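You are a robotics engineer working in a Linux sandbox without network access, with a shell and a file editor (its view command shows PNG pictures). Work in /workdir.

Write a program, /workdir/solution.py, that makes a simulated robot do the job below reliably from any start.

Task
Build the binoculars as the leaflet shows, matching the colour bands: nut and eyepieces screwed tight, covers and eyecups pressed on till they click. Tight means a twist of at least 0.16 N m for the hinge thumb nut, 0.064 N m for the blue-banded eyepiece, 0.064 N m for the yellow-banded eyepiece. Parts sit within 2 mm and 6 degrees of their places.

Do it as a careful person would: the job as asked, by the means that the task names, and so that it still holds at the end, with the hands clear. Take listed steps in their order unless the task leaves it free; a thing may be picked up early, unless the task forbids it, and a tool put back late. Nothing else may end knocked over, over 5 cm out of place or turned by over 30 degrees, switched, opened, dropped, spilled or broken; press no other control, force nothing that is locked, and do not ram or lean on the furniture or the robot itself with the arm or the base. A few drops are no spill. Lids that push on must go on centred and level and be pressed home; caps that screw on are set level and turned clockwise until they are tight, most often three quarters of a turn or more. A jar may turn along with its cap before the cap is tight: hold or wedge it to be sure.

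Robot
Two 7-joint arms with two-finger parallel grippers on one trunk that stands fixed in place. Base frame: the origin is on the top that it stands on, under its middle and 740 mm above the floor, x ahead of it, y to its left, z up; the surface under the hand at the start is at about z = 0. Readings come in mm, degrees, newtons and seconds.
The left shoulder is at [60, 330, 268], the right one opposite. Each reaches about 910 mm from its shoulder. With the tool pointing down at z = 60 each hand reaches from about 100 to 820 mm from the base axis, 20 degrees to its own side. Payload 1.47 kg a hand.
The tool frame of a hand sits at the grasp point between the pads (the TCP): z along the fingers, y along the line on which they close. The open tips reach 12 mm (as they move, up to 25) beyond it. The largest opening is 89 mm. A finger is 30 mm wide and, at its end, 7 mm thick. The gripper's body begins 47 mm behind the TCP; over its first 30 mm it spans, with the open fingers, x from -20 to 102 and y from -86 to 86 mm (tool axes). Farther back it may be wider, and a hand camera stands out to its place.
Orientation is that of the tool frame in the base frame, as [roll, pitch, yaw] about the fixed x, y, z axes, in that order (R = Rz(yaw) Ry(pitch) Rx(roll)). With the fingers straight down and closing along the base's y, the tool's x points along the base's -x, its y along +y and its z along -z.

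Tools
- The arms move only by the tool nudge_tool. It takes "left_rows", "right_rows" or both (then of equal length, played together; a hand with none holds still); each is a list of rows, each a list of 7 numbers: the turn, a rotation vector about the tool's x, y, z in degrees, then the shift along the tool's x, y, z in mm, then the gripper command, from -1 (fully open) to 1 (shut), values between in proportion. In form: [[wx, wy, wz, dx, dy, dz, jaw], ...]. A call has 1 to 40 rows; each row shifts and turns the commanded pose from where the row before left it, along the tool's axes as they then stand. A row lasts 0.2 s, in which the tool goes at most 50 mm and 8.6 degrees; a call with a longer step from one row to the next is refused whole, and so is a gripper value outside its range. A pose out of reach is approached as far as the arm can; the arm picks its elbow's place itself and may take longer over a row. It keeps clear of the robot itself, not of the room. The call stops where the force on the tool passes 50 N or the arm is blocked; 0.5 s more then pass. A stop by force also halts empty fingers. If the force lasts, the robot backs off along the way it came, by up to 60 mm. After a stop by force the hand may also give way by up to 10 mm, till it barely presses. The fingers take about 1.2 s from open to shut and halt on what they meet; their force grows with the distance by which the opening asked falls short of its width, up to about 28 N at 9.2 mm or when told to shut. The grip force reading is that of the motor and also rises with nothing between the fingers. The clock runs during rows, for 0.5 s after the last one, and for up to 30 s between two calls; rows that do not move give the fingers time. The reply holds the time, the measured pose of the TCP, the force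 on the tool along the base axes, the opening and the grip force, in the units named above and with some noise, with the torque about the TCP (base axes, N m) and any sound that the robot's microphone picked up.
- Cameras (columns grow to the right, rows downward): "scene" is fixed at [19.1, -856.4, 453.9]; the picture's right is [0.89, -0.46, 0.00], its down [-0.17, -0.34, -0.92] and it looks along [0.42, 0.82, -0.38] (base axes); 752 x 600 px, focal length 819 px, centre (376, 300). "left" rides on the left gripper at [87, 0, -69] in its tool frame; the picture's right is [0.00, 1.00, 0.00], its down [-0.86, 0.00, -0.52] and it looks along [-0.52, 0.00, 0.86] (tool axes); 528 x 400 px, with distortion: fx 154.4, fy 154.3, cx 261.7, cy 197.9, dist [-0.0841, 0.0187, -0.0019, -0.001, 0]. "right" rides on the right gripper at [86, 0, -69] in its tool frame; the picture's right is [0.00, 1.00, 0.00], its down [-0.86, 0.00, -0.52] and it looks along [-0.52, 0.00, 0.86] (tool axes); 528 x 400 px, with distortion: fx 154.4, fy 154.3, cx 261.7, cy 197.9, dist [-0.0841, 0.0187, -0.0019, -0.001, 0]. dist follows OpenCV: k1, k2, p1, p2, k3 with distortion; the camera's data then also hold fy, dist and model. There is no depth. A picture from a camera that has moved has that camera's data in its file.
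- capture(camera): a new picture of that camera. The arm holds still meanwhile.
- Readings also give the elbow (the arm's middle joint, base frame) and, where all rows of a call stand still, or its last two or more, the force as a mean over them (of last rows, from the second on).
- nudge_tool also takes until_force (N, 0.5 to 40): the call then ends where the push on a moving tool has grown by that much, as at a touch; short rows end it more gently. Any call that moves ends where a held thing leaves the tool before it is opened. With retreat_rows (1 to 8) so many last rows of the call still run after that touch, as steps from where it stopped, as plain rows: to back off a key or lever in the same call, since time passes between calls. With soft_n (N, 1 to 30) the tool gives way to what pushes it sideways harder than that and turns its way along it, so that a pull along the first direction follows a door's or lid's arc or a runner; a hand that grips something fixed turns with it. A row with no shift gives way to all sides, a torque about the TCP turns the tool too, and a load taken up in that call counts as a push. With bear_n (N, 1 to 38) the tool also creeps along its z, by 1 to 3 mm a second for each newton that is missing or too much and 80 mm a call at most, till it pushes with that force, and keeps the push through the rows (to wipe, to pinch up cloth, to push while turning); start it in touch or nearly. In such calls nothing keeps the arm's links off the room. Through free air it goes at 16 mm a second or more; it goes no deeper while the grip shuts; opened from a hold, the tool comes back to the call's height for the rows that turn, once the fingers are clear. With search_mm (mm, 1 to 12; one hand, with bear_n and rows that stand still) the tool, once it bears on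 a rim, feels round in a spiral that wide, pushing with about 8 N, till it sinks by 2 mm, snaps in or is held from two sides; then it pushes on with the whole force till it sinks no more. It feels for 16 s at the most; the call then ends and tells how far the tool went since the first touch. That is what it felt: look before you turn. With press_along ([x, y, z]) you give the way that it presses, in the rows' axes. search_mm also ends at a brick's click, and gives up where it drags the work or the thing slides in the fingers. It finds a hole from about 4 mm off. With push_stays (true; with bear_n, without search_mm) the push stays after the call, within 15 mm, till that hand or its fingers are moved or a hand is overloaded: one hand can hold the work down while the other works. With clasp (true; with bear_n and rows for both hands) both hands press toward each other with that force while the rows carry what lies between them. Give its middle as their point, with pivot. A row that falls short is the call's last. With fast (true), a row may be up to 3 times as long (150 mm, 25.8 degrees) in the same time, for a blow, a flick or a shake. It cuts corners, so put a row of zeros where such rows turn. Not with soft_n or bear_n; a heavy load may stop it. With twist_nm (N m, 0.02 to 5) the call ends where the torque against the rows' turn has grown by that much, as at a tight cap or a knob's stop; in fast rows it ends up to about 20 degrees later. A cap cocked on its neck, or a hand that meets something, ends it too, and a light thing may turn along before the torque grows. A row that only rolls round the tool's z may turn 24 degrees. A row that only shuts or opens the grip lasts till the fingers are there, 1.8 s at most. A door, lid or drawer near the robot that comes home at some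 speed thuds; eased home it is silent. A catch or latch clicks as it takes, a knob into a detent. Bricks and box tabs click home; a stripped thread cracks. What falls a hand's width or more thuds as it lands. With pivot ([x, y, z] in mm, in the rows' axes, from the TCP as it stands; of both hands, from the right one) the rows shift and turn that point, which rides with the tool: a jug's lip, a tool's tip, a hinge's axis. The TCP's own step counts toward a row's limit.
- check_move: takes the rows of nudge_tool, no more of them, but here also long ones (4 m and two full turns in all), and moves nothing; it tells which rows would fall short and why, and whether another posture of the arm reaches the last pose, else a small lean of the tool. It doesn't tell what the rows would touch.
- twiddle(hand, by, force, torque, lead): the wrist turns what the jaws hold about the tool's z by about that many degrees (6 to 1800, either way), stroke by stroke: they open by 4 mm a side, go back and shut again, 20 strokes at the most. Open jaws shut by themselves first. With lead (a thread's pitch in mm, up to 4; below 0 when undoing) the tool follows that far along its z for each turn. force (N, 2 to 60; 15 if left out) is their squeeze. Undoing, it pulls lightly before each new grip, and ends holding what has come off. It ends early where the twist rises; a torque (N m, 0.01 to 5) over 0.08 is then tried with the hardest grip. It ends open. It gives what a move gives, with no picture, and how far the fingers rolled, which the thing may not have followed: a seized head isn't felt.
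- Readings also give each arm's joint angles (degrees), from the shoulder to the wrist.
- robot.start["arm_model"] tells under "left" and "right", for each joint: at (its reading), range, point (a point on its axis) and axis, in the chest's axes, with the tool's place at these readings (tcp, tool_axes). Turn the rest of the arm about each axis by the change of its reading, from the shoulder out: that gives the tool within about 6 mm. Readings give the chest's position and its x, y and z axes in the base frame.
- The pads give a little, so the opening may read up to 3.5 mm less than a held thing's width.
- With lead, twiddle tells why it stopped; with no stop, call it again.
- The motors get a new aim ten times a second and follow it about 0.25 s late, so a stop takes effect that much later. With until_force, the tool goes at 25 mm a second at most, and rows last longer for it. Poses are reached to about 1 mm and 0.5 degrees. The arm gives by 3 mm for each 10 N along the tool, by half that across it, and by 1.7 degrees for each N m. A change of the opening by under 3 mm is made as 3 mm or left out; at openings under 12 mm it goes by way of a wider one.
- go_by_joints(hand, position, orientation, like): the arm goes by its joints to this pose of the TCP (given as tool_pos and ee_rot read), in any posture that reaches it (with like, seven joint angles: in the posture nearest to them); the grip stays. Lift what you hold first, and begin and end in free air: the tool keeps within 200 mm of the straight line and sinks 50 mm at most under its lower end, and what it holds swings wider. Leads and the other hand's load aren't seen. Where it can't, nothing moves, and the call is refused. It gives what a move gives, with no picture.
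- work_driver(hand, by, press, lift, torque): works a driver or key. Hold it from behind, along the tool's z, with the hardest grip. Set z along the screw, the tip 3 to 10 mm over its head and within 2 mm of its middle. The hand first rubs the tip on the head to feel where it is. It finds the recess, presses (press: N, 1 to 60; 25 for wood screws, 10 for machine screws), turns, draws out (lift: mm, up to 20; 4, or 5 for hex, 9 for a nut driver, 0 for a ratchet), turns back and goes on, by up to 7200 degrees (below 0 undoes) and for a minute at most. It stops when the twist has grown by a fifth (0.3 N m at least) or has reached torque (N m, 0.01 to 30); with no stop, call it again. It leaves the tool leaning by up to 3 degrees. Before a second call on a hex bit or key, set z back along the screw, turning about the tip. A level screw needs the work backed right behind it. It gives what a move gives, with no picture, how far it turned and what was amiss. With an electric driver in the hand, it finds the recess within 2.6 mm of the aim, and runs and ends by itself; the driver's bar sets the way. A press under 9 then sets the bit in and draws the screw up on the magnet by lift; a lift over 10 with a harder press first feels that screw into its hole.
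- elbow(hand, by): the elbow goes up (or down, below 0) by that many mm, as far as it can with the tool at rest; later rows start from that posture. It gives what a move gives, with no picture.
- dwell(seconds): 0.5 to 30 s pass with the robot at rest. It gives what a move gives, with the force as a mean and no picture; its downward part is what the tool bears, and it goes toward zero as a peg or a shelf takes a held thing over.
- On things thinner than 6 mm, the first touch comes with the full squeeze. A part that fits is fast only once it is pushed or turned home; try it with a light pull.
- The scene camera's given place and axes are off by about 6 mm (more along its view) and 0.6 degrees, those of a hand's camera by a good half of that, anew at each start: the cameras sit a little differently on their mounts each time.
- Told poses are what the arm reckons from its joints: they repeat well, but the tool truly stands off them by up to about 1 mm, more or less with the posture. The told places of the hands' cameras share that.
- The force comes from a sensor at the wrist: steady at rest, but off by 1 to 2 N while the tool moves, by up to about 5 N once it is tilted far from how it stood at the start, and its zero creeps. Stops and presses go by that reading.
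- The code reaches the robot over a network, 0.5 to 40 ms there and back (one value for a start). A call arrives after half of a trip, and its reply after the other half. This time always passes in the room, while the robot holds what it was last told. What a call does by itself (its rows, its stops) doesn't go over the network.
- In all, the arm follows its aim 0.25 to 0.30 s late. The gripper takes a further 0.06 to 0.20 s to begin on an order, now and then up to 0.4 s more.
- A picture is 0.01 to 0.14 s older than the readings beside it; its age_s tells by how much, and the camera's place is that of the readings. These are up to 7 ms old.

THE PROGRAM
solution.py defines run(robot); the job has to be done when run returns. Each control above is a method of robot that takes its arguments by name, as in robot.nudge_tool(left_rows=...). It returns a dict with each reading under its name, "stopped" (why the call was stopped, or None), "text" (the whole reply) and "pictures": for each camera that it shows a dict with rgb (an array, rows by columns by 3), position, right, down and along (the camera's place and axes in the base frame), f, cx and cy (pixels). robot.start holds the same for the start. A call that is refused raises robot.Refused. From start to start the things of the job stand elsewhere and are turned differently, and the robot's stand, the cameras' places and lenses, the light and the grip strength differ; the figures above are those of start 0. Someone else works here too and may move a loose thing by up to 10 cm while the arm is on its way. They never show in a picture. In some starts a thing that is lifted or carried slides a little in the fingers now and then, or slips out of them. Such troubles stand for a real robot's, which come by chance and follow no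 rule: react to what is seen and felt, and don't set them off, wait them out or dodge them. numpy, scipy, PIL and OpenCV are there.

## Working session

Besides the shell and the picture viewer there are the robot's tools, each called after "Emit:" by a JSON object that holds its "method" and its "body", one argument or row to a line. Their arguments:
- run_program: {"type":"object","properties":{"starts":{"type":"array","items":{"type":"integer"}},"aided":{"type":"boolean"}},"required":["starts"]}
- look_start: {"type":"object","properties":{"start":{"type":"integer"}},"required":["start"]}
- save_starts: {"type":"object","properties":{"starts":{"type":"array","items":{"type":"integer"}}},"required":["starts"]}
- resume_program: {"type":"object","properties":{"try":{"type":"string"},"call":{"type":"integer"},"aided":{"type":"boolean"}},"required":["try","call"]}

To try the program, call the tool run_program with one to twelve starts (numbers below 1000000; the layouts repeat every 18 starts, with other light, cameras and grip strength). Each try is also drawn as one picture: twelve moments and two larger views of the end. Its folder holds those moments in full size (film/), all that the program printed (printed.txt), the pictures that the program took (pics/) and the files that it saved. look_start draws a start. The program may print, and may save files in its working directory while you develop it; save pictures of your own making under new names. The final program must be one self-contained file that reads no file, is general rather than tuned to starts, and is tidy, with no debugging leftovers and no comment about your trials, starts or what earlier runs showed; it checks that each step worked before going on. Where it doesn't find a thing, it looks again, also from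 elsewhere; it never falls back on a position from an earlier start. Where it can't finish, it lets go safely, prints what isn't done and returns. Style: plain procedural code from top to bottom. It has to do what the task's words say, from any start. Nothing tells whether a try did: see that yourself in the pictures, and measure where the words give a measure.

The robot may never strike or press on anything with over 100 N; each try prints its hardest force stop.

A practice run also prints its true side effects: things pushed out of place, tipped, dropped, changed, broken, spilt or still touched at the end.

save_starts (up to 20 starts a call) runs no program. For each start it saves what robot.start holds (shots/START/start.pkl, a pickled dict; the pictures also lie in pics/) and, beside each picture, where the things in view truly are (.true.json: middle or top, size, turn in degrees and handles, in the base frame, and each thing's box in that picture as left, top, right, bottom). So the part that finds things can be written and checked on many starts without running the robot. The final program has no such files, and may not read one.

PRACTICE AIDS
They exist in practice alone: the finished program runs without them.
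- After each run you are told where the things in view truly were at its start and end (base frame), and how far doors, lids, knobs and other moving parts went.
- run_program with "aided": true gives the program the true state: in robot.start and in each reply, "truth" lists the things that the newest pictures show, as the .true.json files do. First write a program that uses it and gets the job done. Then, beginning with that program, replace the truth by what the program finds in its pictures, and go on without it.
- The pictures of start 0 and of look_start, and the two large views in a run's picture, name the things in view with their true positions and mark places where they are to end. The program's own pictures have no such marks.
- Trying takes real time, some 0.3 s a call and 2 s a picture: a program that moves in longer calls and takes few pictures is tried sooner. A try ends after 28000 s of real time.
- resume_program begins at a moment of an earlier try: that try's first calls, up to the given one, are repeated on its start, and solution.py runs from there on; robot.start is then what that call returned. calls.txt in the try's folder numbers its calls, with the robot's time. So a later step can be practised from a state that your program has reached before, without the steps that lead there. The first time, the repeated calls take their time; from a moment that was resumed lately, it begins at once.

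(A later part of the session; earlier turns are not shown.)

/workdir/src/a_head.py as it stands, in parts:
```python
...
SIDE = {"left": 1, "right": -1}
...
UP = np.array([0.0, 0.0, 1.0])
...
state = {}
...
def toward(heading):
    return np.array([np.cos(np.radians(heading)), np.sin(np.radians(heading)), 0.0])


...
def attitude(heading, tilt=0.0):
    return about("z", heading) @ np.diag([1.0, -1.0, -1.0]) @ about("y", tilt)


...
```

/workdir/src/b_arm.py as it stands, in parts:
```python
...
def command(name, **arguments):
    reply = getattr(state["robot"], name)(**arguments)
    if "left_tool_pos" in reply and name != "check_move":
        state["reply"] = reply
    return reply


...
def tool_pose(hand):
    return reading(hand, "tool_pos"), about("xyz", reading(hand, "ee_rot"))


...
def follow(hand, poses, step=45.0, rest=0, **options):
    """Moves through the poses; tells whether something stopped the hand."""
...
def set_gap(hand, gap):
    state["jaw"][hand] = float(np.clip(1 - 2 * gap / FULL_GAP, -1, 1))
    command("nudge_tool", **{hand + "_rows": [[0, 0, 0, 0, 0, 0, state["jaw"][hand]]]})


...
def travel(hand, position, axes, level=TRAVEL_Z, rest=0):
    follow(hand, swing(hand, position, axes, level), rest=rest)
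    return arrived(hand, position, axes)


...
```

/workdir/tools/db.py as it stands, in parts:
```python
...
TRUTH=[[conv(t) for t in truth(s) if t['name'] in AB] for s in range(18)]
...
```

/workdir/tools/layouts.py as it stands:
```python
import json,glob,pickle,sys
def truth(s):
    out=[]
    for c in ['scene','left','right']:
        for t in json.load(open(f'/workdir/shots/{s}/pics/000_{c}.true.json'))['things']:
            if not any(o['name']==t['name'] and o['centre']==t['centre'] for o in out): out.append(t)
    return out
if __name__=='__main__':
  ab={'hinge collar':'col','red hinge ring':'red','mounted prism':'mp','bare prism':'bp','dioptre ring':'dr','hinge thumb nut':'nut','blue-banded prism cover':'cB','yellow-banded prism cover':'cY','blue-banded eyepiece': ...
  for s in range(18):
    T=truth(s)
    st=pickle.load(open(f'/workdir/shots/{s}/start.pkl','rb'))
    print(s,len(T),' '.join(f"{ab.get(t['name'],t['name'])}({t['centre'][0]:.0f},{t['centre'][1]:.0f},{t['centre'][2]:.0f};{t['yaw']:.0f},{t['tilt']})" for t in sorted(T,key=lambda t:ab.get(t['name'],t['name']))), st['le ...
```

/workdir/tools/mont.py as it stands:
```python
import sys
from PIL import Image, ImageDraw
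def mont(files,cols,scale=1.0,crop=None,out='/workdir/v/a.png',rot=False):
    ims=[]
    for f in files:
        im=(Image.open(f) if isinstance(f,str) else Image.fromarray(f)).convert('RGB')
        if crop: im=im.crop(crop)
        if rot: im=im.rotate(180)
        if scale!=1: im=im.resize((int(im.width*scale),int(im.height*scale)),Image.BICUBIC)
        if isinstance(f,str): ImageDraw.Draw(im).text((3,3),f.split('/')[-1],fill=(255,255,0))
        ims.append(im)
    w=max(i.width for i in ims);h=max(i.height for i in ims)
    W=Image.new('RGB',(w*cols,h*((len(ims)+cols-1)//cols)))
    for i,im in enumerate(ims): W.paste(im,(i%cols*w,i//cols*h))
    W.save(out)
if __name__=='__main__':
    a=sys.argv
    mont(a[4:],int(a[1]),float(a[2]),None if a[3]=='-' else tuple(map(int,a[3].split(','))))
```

```bash
cd /workdir; cat dev_collect.py; cat tools/db.py; cat tools/cal3.py
```

```text
import pickle
def keep(name,obj):
    def small(o):
        if isinstance(o,dict): return {k:(v.astype(np.uint8) if k=='rgb' else small(v)) for k,v in o.items()}
        if isinstance(o,(list,tuple)): return [small(v) for v in o]
        return o
    pickle.dump(small(obj),open(name+'.pkl','wb'))
SURVEY=[(170,150,195),(240,440,240),(350,280,225),(400,400,350),(410,120,0),(290,130,20),(270,-20,330)]
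def plate_guess(views):
    X,Y=np.meshgrid(np.arange(130,500,2.),np.arange(-250,300,2.),indexing='ij'); P=np.stack([X,Y,np.full_like(X,9)],-1); S=0;W=0
    for v in views:
        uv=project(aim(v),P); d=unit(P-v['eye']); w=np.maximum(-d[...,2]-.55,0)**3*(uv[...,1]>3)*(uv[...,1]<215)*(abs(uv[...,0]-264)<250)
        L=np.log(pixels_at(v['rgb'],uv)+8); L-=np.median(np.log(v['rgb'][20:200,150:380]+8).reshape(-1,3),axis=0); S=S+np.clip(L.mean(-1),-.4,.4)*w; W=W+w
    M=(S/(W+1e-9)).astype(np.float32); k=np.zeros((53,107),np.float32); k[4:-4,4:-4]=1; k[9:-9,9:-9]=0; k/=k.sum(); k2=np.ones_like(k); k2[4:-4,4:-4]=0; k-=k2/k2.sum(); k[14:-14,22:-22]-=.5/(25*63)
    r=cv2.filter2D(M,-1,k); i=np.unravel_index(r.argmax(),r.shape); return np.array([X[i],Y[i],0])
def run(robot):
    state.update(robot=robot,reply=robot.start,jaw={h:-1.0 for h in SIDE},mount_error={h:np.zeros(6) for h in SIDE})
    state['mount']={h:nominal_mount(h) for h in SIDE}; log=open('log.txt','w')
    def note(h,ok): print(h,ok,state['reply']['clock'],reading(h,'tool_pos'),reading(h,'joint angles'),state['reply']['stopped'],file=log)
    views=[];cal={h:[] for h in SIDE}; truth=list(robot.start.get('truth',[]))
    def seen(h):
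        real=robot.capture
        v=take_view(h); return v
    park('right'); note('right',0)
    for h in SIDE:
        for x,y,hd in SURVEY:
            R=attitude(hd*SIDE[h]); ok=travel(h,np.array([x,y*SIDE[h],280])-R@CAMERA_ON_TOOL,R,level=0 if (x,y)!=SURVEY[0][:2] else TRAVEL_Z); note(h,ok); views.append(take_view(h))
        if h=='left': park(h); note(h,0)
    B=plate_guess(views); print('body',B)
    for h in('right','left'):
        for hd,dy,z in((90,0,200),(0,25,215),(270,0,200),(180,-25,215)):
            R=attitude(hd*SIDE[h]); p=B+[0,dy*SIDE[h],z]-R@CAMERA_ON_TOOL
            ok=travel(h,p,R,level=TRAVEL_Z if hd==90 else 170,rest=3); note(h,ok); cal[h].append(take_view(h))
            if not ok: print('short',h,hd)
        park(h); note(h,0)
    keep('data',dict(mount=state['mount'],views=views,cal=cal,body=B)); log.close()
import sys,glob,pickle,numpy as np; sys.path.insert(0,'/workdir/tools')
from layouts import truth
from mont import mont
np.set_printoptions(precision=2,suppress=True,linewidth=170)
AB={'hinge collar':'collar','red hinge ring':'red ring','mounted prism':'mounted prism','bare prism':'bare prism','dioptre ring':'dioptre ring','hinge thumb nut':'nut','blue-banded prism cover':'blue cover','yellow-banded prism cover':'yellow cover','blue-banded eyepiece':'blue eyepiece','yellow-banded eyepiece':'yellow eyepiece','rubber eyecup':'eyecup'}
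BODY=np.array([(316,-50),(316,0),(316,-50),(316,50),(316,-50),(316,-100),(266,0),(216,0),(216,100),(316,-50),(316,-50),(266,-50),(316,150),(316,50),(316,50),(266,50),(266,100),(316,50)],float)
LEAF={1:(601,58,-90),2:(608,-139,-85),3:(636,-15,-94),4:(614,-25,-94),5:(616,-149,-91),7:(520,-66,-96),8:(506,33,-93),9:(639,-17,-91),10:(635,-120,-92),11:(584,-75,-94),12:(629,182,-86),14:(620,36,-87),15:(577,111,-84),16:(585,97,-94)}
def conv(t):
    k=AB[t['name']]; return (k,t['centre'][0],t['centre'][1],t['yaw']+(-22 if 'cover' in k else 180 if 'eyepiece' in k else 0))
TRUTH=[[conv(t) for t in truth(s) if t['name'] in AB] for s in range(18)]
TRUTH[11].append(('bare prism',48,103,39))
def big(o):
    if isinstance(o,dict): return {k:(v.astype(np.float32) if k=='rgb' else big(v)) for k,v in o.items()}
    if isinstance(o,list): return [big(v) for v in o]
    return o
def data(L): return big(pickle.load(open(glob.glob(f'/workdir/runs/01[78]_start{108+L}/data.pkl')[0],'rb')))
def lib(*names):
    import types; m=types.ModuleType('s'); src=''.join(open(f).read() for f in sorted(glob.glob('/workdir/src/*.py')) if not names or f.split('/')[-1][0] in names); open('/tmp/lib_s.py','w').write(src); exec(compile(src,'/tmp/lib_s.py','exec'),m.__dict__); return m
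def u8(a): return np.clip(a,0,255).astype(np.uint8)
from db import *; import cv2
s=lib('a','b','c')
from scipy.optimize import least_squares
from scipy.ndimage import gaussian_filter1d as G
def seg(a,b,n):
    a=np.array(a,float);b=np.array(b,float); t=np.linspace(0,1,n)[:,None]; return a+(b-a)*t,np.tile((b-a)/np.linalg.norm(b-a),(n,1))
def circ(c,r,n):
    a=np.arange(n)*2*np.pi/n; return np.array(c)+r*np.c_[np.cos(a),np.sin(a),0*a],np.c_[-np.sin(a),np.cos(a),0*a]
def rev(e,f=True): return (e[0],-e[1]) if f else e
def cat(L): return np.vstack([l[0] for l in L]),np.vstack([l[1] for l in L])
names='lx ly lr dx dz dy px0 px1 pz tip fx0 fx1 fy ft'.split()
g0=np.array([9.1,57.6,7.8,29.5,55.8,17,44.5,-42.7,9,9.9,-14.1,15,0,7.4])
def body(g):
    L=[circ([g[0],k*g[1],83],g[2],24) for k in(1,-1)]
    L+=[seg([g[3],a,g[4]],[g[3],b,g[4]],6) for a,b in((24,40),(-40,-24))]+[seg([-g[3],a,g[4]],[-g[3],b,g[4]],10) for a,b in((62,24),(-24,-62))]
    for k in(1,-1): L+=[seg([-k*a,k*g[5],g[4]],[-k*b,k*g[5],g[4]],4) for a,b in((23,16),(-16,-23))]
    return cat(L)
def plate(g): return cat([seg([g[6],60,g[8]],[g[6],-60,g[8]],16),seg([g[7],-60,g[8]],[g[7],60,g[8]],16)])
def fingers(g,gap):
    L=[];h=gap/2+g[12];t=g[9]
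    for k in(1,-1): L+=[rev(e,k>0) for e in [seg([g[10],k*h,t-25],[g[10],k*h,t-6],10),seg([g[10]+5,k*h,t],[g[11]-5,k*h,t],12),seg([g[11],k*(h+1.5),t],[g[11],k*(h+g[13]-1.5),t],6),seg([g[11],k*(h+g[13]),t-4],[g[11],k*(h+g[13]),t-10],6)]]
    return cat(L)
def hits(v,P,T,reach):
    uv=s.project(v,P); t=s.project(v,P+.1*T)-uv; n=s.unit(np.c_[-t[:,1],t[:,0]])
    q=np.arange(-reach-2,reach+2.01,.1); g=s.pixels_at(v['rgb'],uv[:,None]+q[None,:,None]*n[:,None],cv2.INTER_CUBIC)[...,:2].mean(2)
    d=G(g,7,axis=1,order=1)[:,20:-20]*10; k=d.argmax(1); ok=(d.max(1)>3)&(k>0)&(k<d.shape[1]-1)&(uv[:,1]>10)
    return uv+q[20:-20][k][:,None]*n,n,ok
def pts(x,g,v,kind):
    if kind: P,T=fingers(g,v['gap']); return P@v['axes'].T+v['position'],T@v['axes'].T
    R=s.about('z',x[9]); P,T=body(g); P2,T2=plate(g)
    return np.vstack([P@R.T+x[6:9],P2+x[6:9]+[x[10],0,0]]),np.vstack([T@R.T,T2])
def resid(x,g,obs):
    o=[(((s.project(s.aim(v,x[:6]),pts(x,g,v,kind)[0])-uv)*n).sum(1)+x[11])[ok]*(1.5 if kind else 1) for v,kind,(uv,n,ok) in obs]
    return np.r_[np.concatenate(o),x[:6]*[.05,.05,.02,.5,.5,.5],x[8]*.3,x[10]*.3,x[11]*.5]
def setup(L,h):
    d=data(L); s.state['mount']=d['mount']; V=d['cal'][h]
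    own=[v for v in d['views'] if v['hand']==h]; F=dict(own[0]); F['rgb']=np.median([v['rgb'] for v in own+V],axis=0).astype(np.float32)
    return d,V,F
if __name__=='__main__':
  g=g0.copy(); X={}; cases=[(L,h) for L in range(18) for h in('left','right')]; D={}
  for c in cases:
      d,V,F=setup(*c); D[c]=(d['mount'],V,F); x=np.r_[np.zeros(6),d['body'],0,0,0]
      P,T=pts(x,g,F,1); gr=cv2.GaussianBlur(F['rgb'].mean(2),(0,0),1); best=[]
      s.aim(F,np.zeros(6)); t=s.project(F,P+.1*T)-s.project(F,P); n=s.unit(np.c_[-t[:,1],t[:,0]])
      E=np.stack(np.meshgrid(np.arange(-7,7.1,1),np.arange(-7,7.1,1),np.arange(-16,16.1,2)),-1).reshape(-1,3)
      uv=s.project(F,P[None]-(E@F['frame'])[:,None]); sc=np.minimum(s.pixels_at(gr,uv+1.5*n)-s.pixels_at(gr,uv-1.5*n),40).mean(1); x[:3]=E[sc.argmax()]; X[c]=x
      for reach in(7,4): 
          obs=[(v,k,hits(s.aim(v,x[:6]),*pts(x,g,v,k),2 if k else reach)) for v,k in[(v,0) for v in V]+[(F,1)]]
          x=least_squares(resid,x,args=(g,obs),loss='soft_l1',f_scale=.3,max_nfev=8).x
      X[c]=x
  for it in range(4):
      H=np.zeros((len(g),len(g)));b=np.zeros(len(g));rs={}
      for c in cases:
          s.state['mount'],V,F=D[c]; x=X[c]
          obs=[(v,k,hits(s.aim(v,x[:6]),*pts(x,g,v,k),1.5)) for v,k in[(v,0) for v in V]+[(F,1)]]
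          r=least_squares(resid,x,args=(g,obs),loss='soft_l1',f_scale=.3,max_nfev=6); x=X[c]=r.x; f=resid(x,g,obs); w=(1+(f/.3)**2)**-.25
          Jx=np.array([resid(x+1e-4*e,g,obs)-f for e in np.eye(len(x))]).T*1e4*w[:,None]; Jg=np.array([resid(x,g+1e-4*e,obs)-f for e in np.eye(len(g))]).T*1e4*w[:,None]
          Jr=Jg-Jx@np.linalg.lstsq(Jx,Jg,rcond=None)[0]; H+=Jr.T@Jr; b+=Jr.T@(f*w); rs[c]=(np.median(abs(f)),len(f))
      g-=np.linalg.solve(H+np.eye(len(g))*.05,b); print(dict(zip(names,np.round(g,2).tolist())))
  A=np.array([X[c] for c in cases]); A[:,6:8]-=np.repeat(BODY,2,axis=0)
  for c,a in zip(cases,A): print(c[0],c[1][0],a,np.round(rs[c],2))
  print(A.mean(0),A.std(0)); pickle.dump((X,g),open('/workdir/v/cal3.pkl','wb'))
```

```bash
cd /workdir; cat tools/geo1.py; cat tools/map1.py; cat tools/map2.py; cat tools/mont.py; cat tools/layouts.py; cat e1.py; cat tools/base0.py; ls runs
```

```text
import sys; sys.path.insert(0,'/workdir/tools')
from cam import *; from mont import mont
from scipy.optimize import least_squares
from scipy.ndimage import gaussian_filter1d as G
np.set_printoptions(precision=2,suppress=True,linewidth=160)
OFF={'L':np.array([0.27,2.55,-7.74,0,.05,-.14]),'R':np.array([2.37,-.67,7.89,.18,.08,-.23])}
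def ring(c,r,z,n=32):
    a=np.arange(n)*2*np.pi/n; return np.c_[c[0]+r*np.cos(a),c[1]+r*np.sin(a),np.full(n,z)]
def cyl(c,r,z0,z1): return np.vstack([ring(c,r,z0),ring(c,r,z1)])
def rbox(a,b,r,z):
    t=np.radians(np.linspace(0,90,5)); return np.vstack([np.c_[sx*(a-r+r*np.cos(t)),sy*(b-r+r*np.sin(t)),np.full(5,z)] for sx in(1,-1) for sy in(1,-1)])
def lying(P,x,y,yaw,h):
    d=np.array([np.cos(np.radians(yaw)),np.sin(np.radians(yaw)),0]); up=np.array([0,0,1.])
    return P@np.array([np.cross(d,up),-up,d])+[x,y,h]
def samples(C,pieces):
    N=[((P-C['c'])@C['A'].T) for P in pieces]; N=[(q[:,:2]/q[:,2:]*154).astype(np.float32) for q in N]
    H=[cv2.convexHull(q,returnPoints=False)[:,0] for q in N]; out=[]
    for k,(q,h) in enumerate(zip(N,H)):
        j=np.roll(h,-1); L=np.linalg.norm(q[j]-q[h],axis=1); s=np.r_[0,np.cumsum(L)]
        for u in np.arange(0,s[-1],2.):
            e=np.searchsorted(s,u,'right')-1; t=(u-s[e])/L[e]; p=q[h[e]]*(1-t)+q[j[e]]*t
            if all(cv2.pointPolygonTest(N[m][H[m]],tuple(map(float,p)),True)<-1.5 for m in range(len(N)) if m!=k): out.append((k,h[e],j[e],t))
    return out
def pts(pieces,S,dt=0): return np.array([pieces[k][i]*(1-t-dt)+pieces[k][j]*(t+dt) for k,i,j,t in S])
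def hits(C,P,P2,reach):
    uv=project(C,P); t=project(C,P2)-uv; n=np.c_[t[:,1],-t[:,0]]/np.linalg.norm(t,axis=1)[:,None]
    s=np.arange(-reach-2,reach+2.01,.1); q=uv[:,None]+s[None,:,None]*n[:,None]
    g=cv2.remap(C['rgb'].astype(np.float32),q[...,0].astype(np.float32),q[...,1].astype(np.float32),cv2.INTER_CUBIC)
    d=np.linalg.norm(G(g,7,axis=1,order=1)[:,20:-20]*10,axis=2); k=d.argmax(1); ok=(d.max(1)>5)&(k>0)&(k<d.shape[1]-1)&(uv[:,1]<205)
    return uv+s[20:-20][k][:,None]*n,n,ok
def fit(model,x,views,reaches,prior=lambda x:[]):
    for reach in reaches:
        obs=[]
        for i,C in views:
            pc=model(x,i); S=samples(C,pc); obs.append((i,C,S,hits(C,pts(pc,S),pts(pc,S,.01),reach)))
        f=lambda x:np.concatenate([((project(C,pts(model(x,i),S))-uv)*n).sum(1)[ok] for i,C,S,(uv,n,ok) in obs]+[prior(x)])
        r=least_squares(f,x,loss='soft_l1',f_scale=.3,max_nfev=15); x=r.x
    ims=[]
    for i,C,S,(uv,n,ok) in obs:
        im=cv2.resize(C['rgb'],None,fx=3,fy=3,interpolation=cv2.INTER_CUBIC); q=project(C,pts(model(x,i),S))
        for a,o in zip(q,ok): cv2.circle(im,tuple(np.round(a*3+1).astype(int)),1,(0,255,0) if o else (255,0,0),-1)
        c=(q.mean(0)*3).astype(int); ims.append(im[max(c[1]-220,0):c[1]+220,c[0]-220:c[0]+220])
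    print(x,np.median(abs(r.fun))); return x,ims
if __name__=='__main__':
    def cover(x,i):
        a,b,h,r,nx,ny,rn,top,rt=x[6:]; s=(-1,1)[i]
        P=[np.vstack([rbox(a,b,r,0),rbox(a,b,r,h-rt),rbox(a-rt,b-rt,r-rt*.5,h)]),cyl((nx,s*ny),rn,h,top)]
        return [lying(p-[0,0,35.5],*x[3*i:3*i+3],29) for p in P]
    V=[(0,camera(load('013_start1',k),OFF['L'])) for k in(0,1,2)]+[(1,camera(load('013_start1',k),OFF['R'])) for k in(10,11,12,13,15,16,17)]
    x0=np.array([449,393,52,365,-356,21,29.5,29,55,4,-11,11,15,71,2.])
    x,ims=fit(cover,x0,V,(12,8,5,3,2,2),lambda x:.05*(x-x0)[6:])
    def eye(x,i):
        r0,r1,r2,z1,z2,L=x[6:]
        return [lying(p-[0,0,18],*x[3*i:3*i+3],12) for p in [cyl((0,0),r0,0,z1),cyl((0,0),r1,z1,z2),cyl((0,0),r2,z2,L)]]
    V=[(0,camera(load('013_start1',k),OFF['L'])) for k in(8,9)]+[(1,camera(load('013_start1',k),OFF['R'])) for k in(18,19)]
    x0=np.array([232,123,-100,174,-132,118,10,11,12,4,20,36.])
    x,ims2=fit(eye,x0,V,(8,5,3,2,2),lambda x:.05*(x-x0)[6:])
    mont(ims[:8]+ims2,4)
from db import *; import cv2,time
s=lib('a','b','c','d'); X,g=pickle.load(open('/workdir/v/cal3.pkl','rb'))
def use(L):
    d=data(L); s.state['mount']=d['mount']; s.state['mount_error']={h:X[L,h][:6] for h in s.SIDE}; return d
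def show(t): return u8(np.exp(t@np.linalg.inv(np.float32([[1/3,1,.5],[1/3,-1,.5],[1/3,0,-1]])))*138-10)
if __name__=='__main__':
    M=[]
    for L in range(18):
        d=use(L); t=time.time(); M.append(s.top_map(d['views']))
    print(time.time()-t); pickle.dump(M,open('/workdir/v/maps.pkl','wb'))
    mont([show(M[L][0])[::-1,::-1] for L in(0,3,5,7,8,11,12,13,16)],3,1)
    ims=[]
    for k in range(15):
        for L in range(18):
            kind,x,y,a=sorted(TRUTH[L])[k]; u=np.arange(-44,45,1.) * (1.3 if 'cover' in kind else .8)
            P=np.array([x,y,0])+u[:,None,None]*s.toward(a)*-1+u[None,:,None]*s.toward(a-90)
            ims.append(show(s.pixels_at(M[L][0],np.stack([(P[...,1]-s.MAP_Y[0])/2,(P[...,0]-s.MAP_X[0])/2],-1),cv2.INTER_CUBIC)))
    mont(ims,18,1.15,out='/workdir/v/b.png')
from map1 import *
M=pickle.load(open('/workdir/v/maps.pkl','rb')); u=np.arange(-60,61,1.); A={}
for L in range(18):
    for kind,x,y,a in TRUTH[L]:
        if L==5 and kind=='blue eyepiece': continue
        P=np.array([x,y,0])+u[:,None,None]*s.toward(a)+u[None,:,None]*s.toward(a+90)
        A.setdefault(kind,[]).append(s.pixels_at(M[L][0],np.stack([(P[...,1]-s.MAP_Y[0])/2,(P[...,0]-s.MAP_X[0])/2],-1),cv2.INTER_CUBIC))
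r=np.hypot(*np.meshgrid(u,u))
for k,v in A.items():
    m=np.median(v,0)
    if any(w in k for w in('prism','cover','eyep')):
        st=6 if 'cover' in k else 3; c=72 if 'cover' in k else 60
        print(k,'along',u[60-8*st:60+8*st+1:st].astype(int).tolist()); [print('  ',np.round(m[60-8*st:60+8*st+1:st,c,j].astype(float),2).tolist()) for j in range(3)]
        print('  across',np.round(m[56,60-8*st:60+8*st+1:st,0].astype(float),2).tolist())
    else:
        print(k); [print('  ',[round(float(m[abs(r-q)<1,j].mean()),2) for q in range(0,28,2)]) for j in range(3 if k in('collar','red ring') else 1)]
import sys
from PIL import Image, ImageDraw
def mont(files,cols,scale=1.0,crop=None,out='/workdir/v/a.png',rot=False):
    ims=[]
    for f in files:
        im=(Image.open(f) if isinstance(f,str) else Image.fromarray(f)).convert('RGB')
        if crop: im=im.crop(crop)
        if rot: im=im.rotate(180)
        if scale!=1: im=im.resize((int(im.width*scale),int(im.height*scale)),Image.BICUBIC)
        if isinstance(f,str): ImageDraw.Draw(im).text((3,3),f.split('/')[-1],fill=(255,255,0))
        ims.append(im)
    w=max(i.width for i in ims);h=max(i.height for i in ims)
    W=Image.new('RGB',(w*cols,h*((len(ims)+cols-1)//cols)))
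    for i,im in enumerate(ims): W.paste(im,(i%cols*w,i//cols*h))
    W.save(out)
if __name__=='__main__':
    a=sys.argv
    mont(a[4:],int(a[1]),float(a[2]),None if a[3]=='-' else tuple(map(int,a[3].split(','))))
import json,glob,pickle,sys
def truth(s):
    out=[]
    for c in ['scene','left','right']:
        for t in json.load(open(f'/workdir/shots/{s}/pics/000_{c}.true.json'))['things']:
            if not any(o['name']==t['name'] and o['centre']==t['centre'] for o in out): out.append(t)
    return out
if __name__=='__main__':
  ab={'hinge collar':'col','red hinge ring':'red','mounted prism':'mp','bare prism':'bp','dioptre ring':'dr','hinge thumb nut':'nut','blue-banded prism cover':'cB','yellow-banded prism cover':'cY','blue-banded eyepiece':'eB','yellow-banded eyepiece':'eY','rubber eyecup':'cup','binocular body':'BODY'}
  for s in range(18):
    T=truth(s)
    st=pickle.load(open(f'/workdir/shots/{s}/start.pkl','rb'))
    print(s,len(T),' '.join(f"{ab.get(t['name'],t['name'])}({t['centre'][0]:.0f},{t['centre'][1]:.0f},{t['centre'][2]:.0f};{t['yaw']:.0f},{t['tilt']})" for t in sorted(T,key=lambda t:ab.get(t['name'],t['name']))), st['left_tool_pos'],st['right_tool_pos'])
def U(a): return np.array([np.cos(np.radians(a)),np.sin(np.radians(a)),0])
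Z=np.array([0,0,1.])
def hi(h):
    p,R=pose(h)
    if p[2]<220: move(h,[p[0],p[1],220])
def run(robot):
    init(robot); 
    for h,s,c,B in(('left',1,(531.5,380.2),(317.0,.75)),('right',-1,(529,-379.3),(314.9,-.83))):
        grip(h,89)
        for yaw in(180,90,0,270):
            R=down(yaw*s); p=np.array([*c,200])-R@[87,0,-69.]; goj(h,p+Z*90,R); move(h,p); shot(h); call('dwell',seconds=1); shot(h); hi(h)
        R=down(180 if s>0 else 0); goj(h,[*c,220],R); grip(h,80); move(h,[*c,90],R); settle(h,np.array([*c,90]),R); move(h,[*c,42],R,step=10); grip(h,0); rep('gripped',h)
        move(h,[*c,240],R); R=down(90); p=np.array([B[0],B[1]+46*s,0]); goj(h,p+Z*240,R) or move(h,p+Z*240,R); move(h,p+Z*160,R); settle(h,p+Z*160,R); shot(h); tr('cover','body')
        for i in range(3):
            r=move(h,[*p[:2],pose(h)[0][2]-60],R,step=2,until_force=(4,8,12)[i]); rep('down',h); print(snd(r)); tr('cover','body')
        shot(h); grip(h,80); hi(h); move(h,pose(h)[0]+Z*60); goj(h,[330,350*s,280],down(90*s)); tr('cover','body')
import numpy as np, time, pickle
from scipy.spatial.transform import Rotation as Rot
S={}
def down(yaw=0.0,tilt=0.0):
    # yaw 0: camera side (tool x) toward base -x
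    R0=np.array([[-1,0,0],[0,1,0],[0,0,-1.0]])
    return Rot.from_euler('z',yaw,degrees=True).as_matrix()@R0@Rot.from_euler('y',tilt,degrees=True).as_matrix()
def pose(h):
    r=S['last']
    return np.array(r[h+'_tool_pos'],float),Rot.from_euler('xyz',r[h+'_ee_rot'],degrees=True).as_matrix()
def jaw(gap): return float(np.clip(1-2*gap/89.0,-1,1))
def rows_to(p0,R0,p1,R1,j,step=45,turn=8):
    w=Rot.from_matrix(R0.T@R1).as_rotvec(degrees=True)
    n=max(1,int(np.ceil(max(np.linalg.norm(p1-p0)/step,np.linalg.norm(w)/turn))))
    rows=[];R=R0
    for i in range(n):
        d=R.T@(p1-p0)/n
        rows.append([*map(float,w/n),*map(float,d),j]); R=R@Rot.from_rotvec(w/n,degrees=True).as_matrix()
    return rows
def call(name,**k):
    t=time.time()
    r=getattr(S['robot'],name)(**k)
    if name!='check_move' and 'left_tool_pos' in r: S['last']=r
    S['dt']=time.time()-t
    return r
def move(h,p,R=None,gap=None,step=45,turn=8,hold=0,**k):
    p0,R0=pose(h)
    if R is None: R=R0
    if gap is not None: S[h]=jaw(gap)
    rows=rows_to(p0,R0,np.array(p,float),R,S[h],step,turn)+[[0,0,0,0,0,0,S[h]]]*hold
    for i in range(0,len(rows),40):
        r=call('nudge_tool',**{h+'_rows':rows[i:i+40]},**k)
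        if r['stopped']: break
    p1,R1=pose(h)
    if S.get('v') or (not k and (r['stopped'] or np.linalg.norm(p1-p)>3)): print(h,'to',np.round(p,1),'err',np.round(p1-p,1),np.round(Rot.from_matrix(R1@R.T).as_rotvec(degrees=True),1),'F',r[h+'_wrist_force'],'gap',r[h+'_finger_gap'],r[h+'_grasp_force'],r['stopped'],'t',r['clock'],list(r.get('pictures',{}) or []))
    return r
def init(robot):
    S['robot']=robot;S['last']=robot.start
    for h in('left','right'): S[h]=jaw(robot.start[h+'_finger_gap']) if robot.start[h+'_grasp_force']<3 else 1.0
def snap(h,name):
    r=call('capture',camera=h)
    pickle.dump(dict(r),open(name+'.pkl','wb'))
    return r
def goyaw(h,p,yaw,tilt=0,**k):
    # turn in steps so that the wrist winds the intended way
    y0=S.get(h+'yaw',0.0); p0,_=pose(h); p=np.array(p,float)
    n=int(abs(yaw-y0)//150)+1
    for i in range(1,n+1):
        r=move(h,p0+(p-p0)*i/n,down(y0+(yaw-y0)*i/n,tilt),**k)
    S[h+'yaw']=yaw
    return r
def camat(h,c,yaw,tilt=0,**k):
    R=down(yaw,tilt); return goyaw(h,np.array(c,float)-R@np.array([87,0,-69.]),yaw,tilt,**k)
N=[0]
def shot(h):
    r=call('capture',camera=h); d=dict(r['pictures'][h]); d['tool']=pose(h) if h!='scene' else None; d['truth']=r.get('truth'); d['read']={k:v for k,v in S['last'].items() if k not in('pictures','text','truth')}
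    pickle.dump(d,open(f's{N[0]:03d}.pkl','wb')); print('shot',N[0]); N[0]+=1
    return d
def best_posture(h,p,R):
    Q=postures(h,np.array(p,float),R)
    if not len(Q): return None
    c=(Q[:,2]/60)**2+(Q[:,4]/60)**2+(np.maximum(abs(Q[:,6])-130,0)/15)**2
    return Q[np.argmin(c)]
def goj(h,p,R):
    q=best_posture(h,p,R)
    try: r=call('go_by_joints',hand=h,position=[float(v) for v in p],orientation=[float(v) for v in Rot.from_matrix(R).as_euler('xyz',degrees=True)],**({'like':[float(v) for v in q]} if q is not None else {}))
    except S['robot'].Refused as e:
        print('refused',p,e); return None
    p1,R1=pose(h)
    if S.get('v'): print('goj',np.round(p),np.round(q) if q is not None else None,r[h+'_joint angles'],np.round(p1-p,1),r['stopped'],r['clock'],round(S['dt'],1))
    return r
def tip(g): return 12+np.sqrt(55**2-(g/2-9)**2)-42.04
def rep(tag,h,r=None):
    r=r or S['last']; extra={k:v for k,v in r.items() if not k.startswith(('left_','right_','chest','left joints','right joints')) and k not in('text','pictures','truth','clock','stopped') and not k.startswith('stopped')}
    print(tag,r[h+'_tool_pos'],r[h+'_ee_rot'],'F',r[h+'_wrist_force'],'M',r[h+'_moment'],'gap',r[h+'_finger_gap'],r[h+'_grasp_force'],(r['stopped'] or '')[:70],r['clock'],extra or '')
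def grip(h,gap):
    S[h]=jaw(gap); return call('nudge_tool',**{h+'_rows':[[0,0,0,0,0,0,S[h]]]})
def settle(h,p,R,tol=.35):
    for i in range(4):
        if np.linalg.norm((pose(h)[0]-p)[:2])<tol: break
        move(h,p,R)
def pick(h,xy,yaw,w,tipz=1.5,extra=16):
    R=down(yaw); z=tipz+tip(w); goj(h,[xy[0],xy[1],170],R); grip(h,w+extra)
    move(h,[xy[0],xy[1],z+25],R); settle(h,np.array([xy[0],xy[1],z+25]),R); move(h,[xy[0],xy[1],z],R,step=8); grip(h,0); rep('gripped',h); shot(h)
    move(h,[xy[0],xy[1],170],R)
def tr(*names):
    r=call('capture',camera='scene')
    for t in r.get('truth') or []:
        if any(n in t['name'] for n in names): print('   T',t['name'],t['centre'],t['yaw'],t['tilt'],t['foot_top_z'])
def snd(r): return [l[:90] for l in r['text'].split('\n') if not l.startswith(('left_','right_','chest','clock','left joints','right joints'))]
002_start3
003_start0
004_start0
005_start1
006_start1
007_start1
008_start1
009_start1
010_start1
011_start1
012_start26
012_start34
013_start1
014_start1
015_start1
016_start8
017_start108
017_start109
017_start110
017_start111
017_start112
017_start113
017_start114
017_start115
017_start116
017_start117
017_start118
017_start119
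018_start120
018_start121
018_start122
018_start123
018_start124
018_start125
```

View /workdir/start0/pics/000_scene.png

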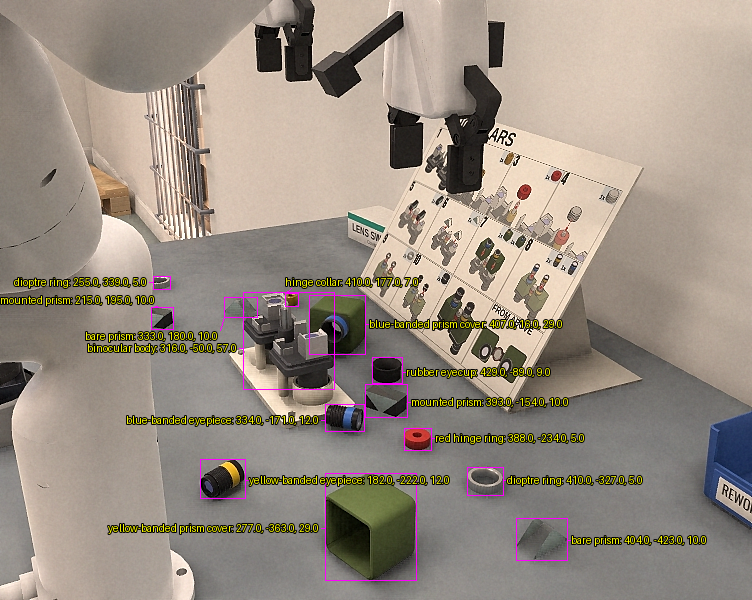

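```bash
cd /workdir; tail -25 runs/014_start1/printed.txt | cut -c1-250; echo; tail -40 runs/015_start1/printed.txt | cut -c1-220; tail -3 runs/014_start1/calls.txt runs/015_start1/calls.txt| cut -c1-200; cat tools/ik.py | head -5; python3 -c "
import sys; sys.path.insert(0,'tools')
from db import *
for t in TRUTH[1]: print(t)"
```

```text
   T yellow-banded prism cover [365.0, -356.0, 29.0] 43.0 90 [0.0, 58.0]
down [521.1, 380.1, 33.7] [-179.9, -65.2, -0.2] F [0.1, -0.1, 0.9] M [0.02, 0.09, -0.01] gap 58.7 27.5 stopped in row 11 (left hand): the force on the tool changed by as muc 334.6 
shot 2
   T blue-banded prism cover [531.0, 380.0, 36.0] 180.0 0 [0.0, 71.0]
   T blue-banded eyepiece [232.0, 123.0, 12.0] 79.0 90 [0.0, 24.0]
   T yellow-banded prism cover [365.0, -356.0, 29.0] 43.0 90 [0.0, 58.0]
gripped [361.1, -357.9, 38.2] [-180.0, 25.2, 20.7] F [1.2, 0.6, 0.2] M [-0.1, 0.18, 0.0] gap 59.3 27.5  349.3 
shot 3
refused [520, -380, 220] it found no way there; nothing moved
shot 4
   T blue-banded prism cover [531.0, 380.0, 36.0] 180.0 0 [0.0, 71.0]
   T blue-banded eyepiece [232.0, 123.0, 12.0] 79.0 90 [0.0, 24.0]
   T yellow-banded prism cover [365.0, -355.0, 211.0] -168.0 90 [182.0, 240.0]
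   T yellow-banded eyepiece [174.0, -132.0, 12.0] -62.0 90 [0.0, 24.0]
down [519.6, -379.3, 31.2] [-179.3, -65.0, -0.4] F [-2.6, -1.3, -1.1] M [0.08, -0.32, 0.23] gap 59.3 27.0 stopped in row 12 (right hand): the force on the tool changed by as mu 357.7 
shot 5
   T blue-banded prism cover [531.0, 380.0, 36.0] 180.0 0 [0.0, 71.0]
   T yellow-banded prism cover [530.0, -380.0, 36.0] -180.0 0 [0.0, 71.0]
   T yellow-banded eyepiece [174.0, -132.0, 12.0] -62.0 90 [0.0, 24.0]
shot 6
shot 7
shot 8
shot 9
   T blue-banded prism cover [531.0, 380.0, 36.0] 180.0 0 [0.0, 71.0]
   T yellow-banded prism cover [530.0, -380.0, 36.0] -180.0 0 [0.0, 71.0]

['stopped in row 5 (left hand): the force on the tool changed by as much as was asked; the c']
   T blue-banded prism cover [317.0, 43.0, 123.0] 90.0 1 [87.0, 159.0]
   T yellow-banded prism cover [539.0, -380.0, 36.0] -180.0 0 [0.0, 71.0]
   T binocular body [316.0, 1.0, 57.0] -90.0 0 [8.0, 105.0]
shot 9
   T blue-banded prism cover [316.0, 46.0, 95.0] 90.0 0 [59.0, 130.0]
   T yellow-banded prism cover [539.0, -380.0, 36.0] -180.0 0 [0.0, 71.0]
   T binocular body [316.0, 1.0, 57.0] -90.0 0 [8.0, 105.0]
shot 10
shot 11
shot 12
shot 13
shot 14
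shot 15
shot 16
shot 17
gripped [528.8, -379.7, 42.8] [-179.9, 0.1, -179.9] F [-0.1, 0.0, 0.0] M [0.01, -0.02, 0.01] gap 59.3 27.1  478.5 
shot 18
   T blue-banded prism cover [316.0, 46.0, 95.0] 90.0 0 [59.0, 130.0]
   T yellow-banded prism cover [315.0, -36.0, 150.0] -90.0 3 [113.0, 188.0]
   T binocular body [316.0, 1.0, 57.0] -90.0 0 [8.0, 105.0]
down [314.9, -46.5, 156.2] [180.0, 0.0, -90.0] F [0.2, -0.4, 0.0] M [0.03, 0.07, 0.01] gap 58.7 27.6 stopped in row 5 (right hand): the force on the tool changed by as muc 490.0 
['stopped in row 5 (right hand): the force on the tool changed by as much as was asked; the ']
   T blue-banded prism cover [316.0, 46.0, 95.0] 90.0 0 [59.0, 130.0]
   T yellow-banded prism cover [316.0, -36.0, 147.0] -90.0 3 [110.0, 184.0]
   T binocular body [316.0, 1.0, 57.0] -90.0 0 [8.0, 105.0]
down [315.1, -46.6, 155.9] [180.0, 0.4, -89.8] F [0.1, -0.1, -0.3] M [0.03, 0.02, 0.0] gap 58.7 27.6 stopped in row 4 (right hand): the force on the tool changed by as muc 491.3 
['stopped in row 4 (right hand): the force on the tool changed by as much as was asked; the ']
   T blue-banded prism cover [316.0, 46.0, 95.0] 90.0 0 [59.0, 130.0]
   T yellow-banded prism cover [316.0, -36.0, 147.0] -90.0 3 [110.0, 184.0]
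   T binocular body [316.0, 1.0, 57.0] -90.0 0 [8.0, 105.0]
down [315.6, -46.4, 156.3] [179.8, 0.1, -89.8] F [-0.6, -0.2, 0.7] M [0.04, 0.04, 0.04] gap 58.7 27.3 stopped in row 5 (right hand): the force on the tool changed by as muc 492.8 
['stopped in row 5 (right hand): the force on the tool changed by as much as was asked; the ']
   T blue-banded prism cover [316.0, 46.0, 95.0] 90.0 0 [59.0, 130.0]
   T yellow-banded prism cover [316.0, -36.0, 147.0] -90.0 3 [110.0, 184.0]
   T binocular body [316.0, 1.0, 57.0] -90.0 0 [8.0, 105.0]
shot 19
   T blue-banded prism cover [316.0, 46.0, 95.0] 90.0 0 [59.0, 130.0]
   T yellow-banded prism cover [114.0, -27.0, 29.0] 25.0 90 [0.0, 58.0]
   T binocular body [316.0, 1.0, 57.0] -90.0 0 [8.0, 105.0]
SIDE={'left':1.0,'right':-1.0}
LOW=np.array([-175,-116,-175,-3,-175,-95,-175.]); HIGH=np.array([175,118,175,181,175,178,175.])
def unit(v): return v/np.maximum(np.linalg.norm(v,axis=-1,keepdims=True),1e-9)
def dot(a,b): return (a*b).sum(-1)
def angle_about(a,b,axis): return np.degrees(np.arctan2(dot(np.cross(a,b),axis),dot(a,b)))
('collar', 411.0, 106.0, -173.0)
('red ring', 243.0, -137.0, -106.0)
('mounted prism', 230.0, 337.0, 45.0)
('bare prism', 339.0, 224.0, 158.0)
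('dioptre ring', 451.0, 231.0, 139.0)
('mounted prism', 169.0, 34.0, -142.0)
('bare prism', 488.0, -193.0, -122.0)
('dioptre ring', 182.0, -310.0, 130.0)
('nut', 297.0, -174.0, 153.0)
('blue cover', 449.0, 393.0, 50.0)
('blue eyepiece', 232.0, 123.0, 259.0)
('eyecup', 405.0, -119.0, -32.0)
('yellow cover', 365.0, -356.0, 21.0)
('yellow eyepiece', 174.0, -132.0, 118.0)
('eyecup', 397.0, -37.0, 160.0)tail: option used in invalid context -- 3
```

```bash
cd /workdir; wc -l runs/015_start1/calls.txt; tail -n 75 runs/015_start1/calls.txt | cut -c1-110 | awk 'NR%2==1'; head -20 runs/015_start1/printed.txt | cut -c1-200
```

```text
368 runs/015_start1/calls.txt
294 417.6 s nudge_tool
296 419.9 s nudge_tool
298 423.4 s nudge_tool
300 426.2 s nudge_tool
302 426.3 s capture
304 430.6 s capture
306 431.9 s capture
308 433.5 s capture
310 434.9 s nudge_tool
312 436.8 s nudge_tool
314 438.6 s capture
316 442.5 s go_by_joints
318 443.7 s capture
320 445.3 s capture
322 449.0 s go_by_joints
324 450.2 s capture
326 451.8 s capture
328 458.2 s go_by_joints
330 459.2 s capture
332 460.8 s capture
334 464.1 s go_by_joints
336 465.3 s capture
338 466.9 s capture
340 469.8 s go_by_joints
342 471.9 s nudge_tool
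344 473.5 s nudge_tool
346 475.0 s nudge_tool
348 478.5 s nudge_tool
350 485.0 s go_by_joints
352 486.9 s nudge_tool
354 488.4 s nudge_tool
356 488.5 s capture
358 490.0 s capture
360 491.3 s capture
362 492.9 s capture
364 494.1 s nudge_tool
366 496.0 s nudge_tool
368 501.2 s capture
shot 0
shot 1
shot 2
shot 3
shot 4
shot 5
shot 6
shot 7
gripped [531.4, 380.3, 42.2] [179.9, -0.1, -0.1] F [0.6, 0.0, 0.6] M [-0.02, -0.02, 0.03] gap 59.3 27.3  421.8 
shot 8
   T blue-banded prism cover [316.0, 44.0, 153.0] 90.0 0 [118.0, 189.0]
   T yellow-banded prism cover [539.0, -380.0, 36.0] -180.0 0 [0.0, 71.0]
   T binocular body [316.0, 1.0, 57.0] -90.0 0 [8.0, 105.0]
down [317.3, 46.8, 130.2] [179.7, 0.1, -89.8] F [-0.3, 0.2, 1.2] M [-0.01, -0.03, 0.03] gap 59.3 27.6 stopped in row 19 (left hand): the force on the tool changed by as muc 430.5 
['stopped in row 19 (left hand): the force on the tool changed by as much as was asked; the ']
   T blue-banded prism cover [317.0, 43.0, 123.0] 90.0 0 [88.0, 159.0]
   T yellow-banded prism cover [539.0, -380.0, 36.0] -180.0 0 [0.0, 71.0]
   T binocular body [316.0, 1.0, 57.0] -90.0 0 [8.0, 105.0]
down [317.4, 46.7, 130.1] [179.9, 0.4, -89.7] F [0.3, -0.1, 0.5] M [-0.01, -0.02, 0.01] gap 59.3 27.2 stopped in row 4 (left hand): the force on the tool changed by as much 431.9 
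['stopped in row 4 (left hand): the force on the tool changed by as much as was asked; the c']
```

```bash
cd /workdir; cat > tools/xp.py <<'EOF'

# ---- experiment helpers
import pickle
np.set_printoptions(precision=1,suppress=True,linewidth=170)
def init(robot):
    state.update(robot=robot,reply=robot.start,jaw={h:(1.0 if robot.start[h+'_grasp_force']>5 else float(np.clip(1-2*robot.start[h+'_finger_gap']/89,-1,1))) for h in SIDE},mount_error={h:np.zeros(6) for h in SIDE})
def rep(tag,h):
    r=state['reply']; snd=[l[:70] for l in r['text'].split('\n') if not l.startswith(('left_','right_','chest','clock','left joints','right joints','stopped'))]
    print(tag,r[h+'_tool_pos'],'F',r[h+'_wrist_force'],'Mz',r[h+'_moment'][2],'gap',r[h+'_finger_gap'],'STOP' if r['stopped'] else '',snd or '')
def tr(name,cams=('scene',),show=True):
    for c in cams:
        T=[t for t in command('capture',camera=c).get('truth') or [] if name in t['name']]
        if T:
            if show:
                for t in T: print('   T',t['name'][:16],t['centre'],t['yaw'],t['tilt'],t['foot_top_z'])
            return T
def settle(h,p,R):
    for i in range(4):
        follow(h,[(p,R)])
        if np.linalg.norm((tool_pose(h)[0]-p)[:2])<.35: break
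def down(h,p,R,force=4,step=2): return follow(h,[(np.array(p,float),R)],step=step,until_force=force)
def lift(h,z): p,R=tool_pose(h); follow(h,[(np.array([p[0],p[1],z]),R)])
def pick(h,p,R,gap):
    p=np.array(p,float); travel(h,p+UP*50,R,level=240); set_gap(h,gap); settle(h,p+UP*30,R); follow(h,[(p,R)],step=8); set_gap(h,0); rep('gripped',h); lift(h,200)
EOF
cat > e1.py <<'EOF'
def run(robot):
    init(robot); h='left'; N=np.array([317-11.,.75+36,0])
    set_gap(h,0); R=attitude(-90); p=np.array([317-5,46.,0]); travel(h,p+UP*175,R,level=240); 
    for f in(4,8,12,16,20,28):
        down(h,p+UP*140,R,f,1); rep('press%d'%f,h)
    lift(h,220); tr('cover')
    t=tr('blue-banded eyepiece',('scene','left'))[0]; hd=t['yaw']+180; c=np.array([*t['centre'][:2],0.])
    pick(h,c+toward(hd)*10+UP*30,attitude(hd,-25),42)
    R=attitude(0,65); p=np.array([500,250.,0]); print(travel(h,p+UP*50,R,level=240)); down(h,p+UP*20,R,3,1); rep('set',h); set_gap(h,45); q,_=tool_pose(h); follow(h,[(q-R[:,2]*30+UP*20,R)]); lift(h,200)
    R=attitude(0); travel(h,p+UP*200-toward(0)*60,R,level=200); t=tr('blue-banded eyepiece',('left','scene'))[0]; c=np.array([*t['centre'][:2],0.])
    pick(h,c+UP*(22+24.8),attitude(90),42); travel(h,N+UP*190,attitude(90),level=240); R=attitude(90); settle(h,N+UP*185,R); tr('blue'); down(h,N+UP*140,R,4,1); rep('in',h); tr('blue')
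    for k in range(4):
        r=command('twiddle',hand=h,by=360,torque=.09,lead=1.0); rep('tw',h); print(r['stopped'],r.get('fingers rolled')); tr('blue-banded eye')
        if r.get('fingers rolled',360)<300: break
EOF
cat src/a_head.py src/b_arm.py src/c_cam.py tools/xp.py e1.py > solution.py
```

```text
(no output)
```

Emit:
{"method": "resume_program", "body": {
  "try": "runs/015_start1",
  "call": 315,
  "aided": true
}}

```text
start 1: the program ran to its end; ended at 517 s after 44 calls; force stops 0; side effects: bn cover l is still touched; picture: runs/019_start1/film.png
truly, at the start (base frame, mm): hinge collar middle [411.0, 106.0, 7.0], turned -173.0 degrees; red hinge ring middle [243.0, -137.0, 5.0], turned -106.0 degrees; mounted prism middle [230.0, 337.0, 10.0], turned 45.0 degrees; bare prism middle [339.0, 224.0, 10.0], turned 158.0 degrees; dioptre ring middle [451.0, 231.0, 5.0], turned 139.0 degrees; mounted prism middle [169.0, 34.0, 10.0], turned -142.0 degrees; bare prism middle [488.0, -193.0, 10.0], turned -122.0 degrees; dioptre ring middle [182.0, -310.0, 5.0], turned 130.0 degrees; hinge thumb nut middle [297.0, -174.0, 7.0], turned 153.0 degrees; blue-banded prism cover middle [449.0, 393.0, 29.0], turned 72.0 degrees; blue-banded eyepiece middle [232.0, 123.0, 12.0], turned 79.0 degrees; rubber eyecup middle [405.0, -119.0, 9.0], turned -32.0 degrees; yellow-banded prism cover middle [365.0, -356.0, 29.0], turned 43.0 degrees; yellow-banded eyepiece middle [174.0, -132.0, 12.0], turned -62.0 degrees; rubber eyecup middle [397.0, -37.0, 9.0], turned 160.0 degrees; binocular body middle [316.0, 0.0, 57.0], turned -90.0 degrees
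truly, at the end (base frame, mm): hinge collar middle [316.0, 0.0, 79.0], turned -175.0 degrees; red hinge ring middle [316.0, 0.0, 91.0], turned -108.0 degrees; mounted prism middle [316.0, -36.0, 73.0], turned 0.0 degrees; dioptre ring middle [449.0, 230.0, 5.0], turned 141.0 degrees; bare prism middle [326.0, -46.0, 93.0], turned -90.0 degrees; dioptre ring middle [182.0, -310.0, 5.0], turned 130.0 degrees; hinge thumb nut middle [316.0, -1.0, 103.0], turned 151.0 degrees; blue-banded prism cover middle [317.0, 46.0, 94.0], turned 90.0 degrees; blue-banded eyepiece middle [491.0, 315.0, 12.0], turned 85.0 degrees; rubber eyecup middle [405.0, -119.0, 9.0], turned -32.0 degrees; yellow-banded prism cover middle [539.0, -380.0, 36.0], turned -180.0 degrees; yellow-banded eyepiece middle [174.0, -132.0, 12.0], turned -62.0 degrees; rubber eyecup middle [397.0, -37.0, 9.0], turned 160.0 degrees; binocular body middle [316.0, -1.0, 57.0], turned -90.0 degrees; rework bin middle [673.0, -432.0, 38.0], turned -93.0 degrees; binocular leaflet middle [610.0, 56.0, 133.0], turned -92.0 degrees
press4 [312.5, 45.7, 154.7] F [0.4, 0.0, 0.8] Mz 0.01 gap 0.0 STOP 
press8 [312.4, 45.7, 154.7] F [0.2, 0.1, 1.2] Mz 0.02 gap 0.0 STOP 
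press12 [312.5, 45.4, 154.6] F [-0.1, 0.3, 2.0] Mz 0.01 gap 0.0 STOP 
press16 [312.7, 45.1, 154.7] F [0.5, 0.3, 2.7] Mz 0.01 gap 0.0 STOP 
press20 [312.1, 45.9, 153.4] F [-0.1, 0.6, 1.7] Mz 0.01 gap 0.0 STOP 
press28 [312.0, 46.0, 153.3] F [0.1, 0.5, 1.7] Mz 0.02 gap 0.0 STOP 
   T blue-banded pris [317.0, 46.0, 94.0] 90.0 0 [58.0, 129.0]
   T yellow-banded pr [539.0, -380.0, 36.0] -180.0 0 [0.0, 71.0]
   T blue-banded eyep [232.0, 123.0, 12.0] 79.0 90 [0.0, 24.0]
gripped [228.5, 110.3, 29.5] F [2.8, -1.5, 3.6] Mz 0.06 gap 23.9  
True
set [500.5, 248.7, 47.3] F [0.0, 0.0, 1.2] Mz -0.04 gap 23.6 STOP 
   T blue-banded eyep [485.0, 315.0, 12.0] 84.0 90 [-4.0, 29.0]
gripped [485.2, 314.9, 47.9] F [0.3, 0.0, 1.8] Mz 0.01 gap 0.0 STOP 
   T blue-banded pris [317.0, 45.0, 94.0] 90.0 0 [58.0, 129.0]
   T blue-banded eyep [491.0, 315.0, 12.0] 85.0 90 [-5.0, 28.0]
in [306.5, 35.9, 143.1] F [-0.1, 0.1, 0.9] Mz 0.02 gap 0.0 STOP 
   T blue-banded pris [317.0, 45.0, 94.0] 90.0 0 [58.0, 129.0]
   T blue-banded eyep [491.0, 315.0, 12.0] 85.0 90 [-5.0, 28.0]
tw [306.2, 37.0, 143.4] F [0.5, -0.8, 0.7] Mz 0.0 gap 0.0 STOP ['fingers rolled: 0.0', 'strokes: 0']
the jaws are shut, and hold nothing 0.0
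   T blue-banded eyep [491.0, 315.0, 12.0] 85.0 90 [-5.0, 28.0]
```

```bash
cd /workdir; ls runs/019_start1 runs/019_start1/*/; tail -n 46 runs/019_start1/calls.txt | cut -c1-200 | head -30
```

```text
runs/019_start1:
calls.txt
film
film.png
pics
printed.txt
solution.py

runs/019_start1/film/:
00_380s.png
01_401s.png
02_422s.png
03_445s.png
04_463s.png
05_463s.png
06_463s.png
07_488s.png
08_504s.png
09_515s.png
10_517s.png
11_517s.png

runs/019_start1/pics/:
371_scene.json
371_scene.png
372_scene.json
372_scene.png
389_left.json
389_left.png
401_scene.json
401_scene.png
404_scene.json
404_scene.png
406_scene.json
406_scene.png
314 438.6 s capture
315 439.8 s nudge_tool
316 441.5 s nudge_tool
317 444.6 s nudge_tool
318 449.8 s nudge_tool
319 451.5 s nudge_tool
320 453.6 s nudge_tool
321 456.3 s nudge_tool
322 458.8 s nudge_tool
323 462.2 s nudge_tool
324 463.1 s nudge_tool
325 463.2 s capture
326 463.2 s capture
327 465.6 s nudge_tool
328 467.0 s nudge_tool
329 467.8 s nudge_tool
330 468.5 s nudge_tool
331 469.3 s nudge_tool
332 470.1 s nudge_tool
333 471.4 s nudge_tool
334 472.8 s nudge_tool
335 474.2 s nudge_tool
336 479.5 s nudge_tool
337 481.0 s nudge_tool
338 482.1 s nudge_tool
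339 482.9 s nudge_tool
340 484.3 s nudge_tool
341 488.0 s nudge_tool
342 488.0 s capture
343 492.0 s nudge_tool
```

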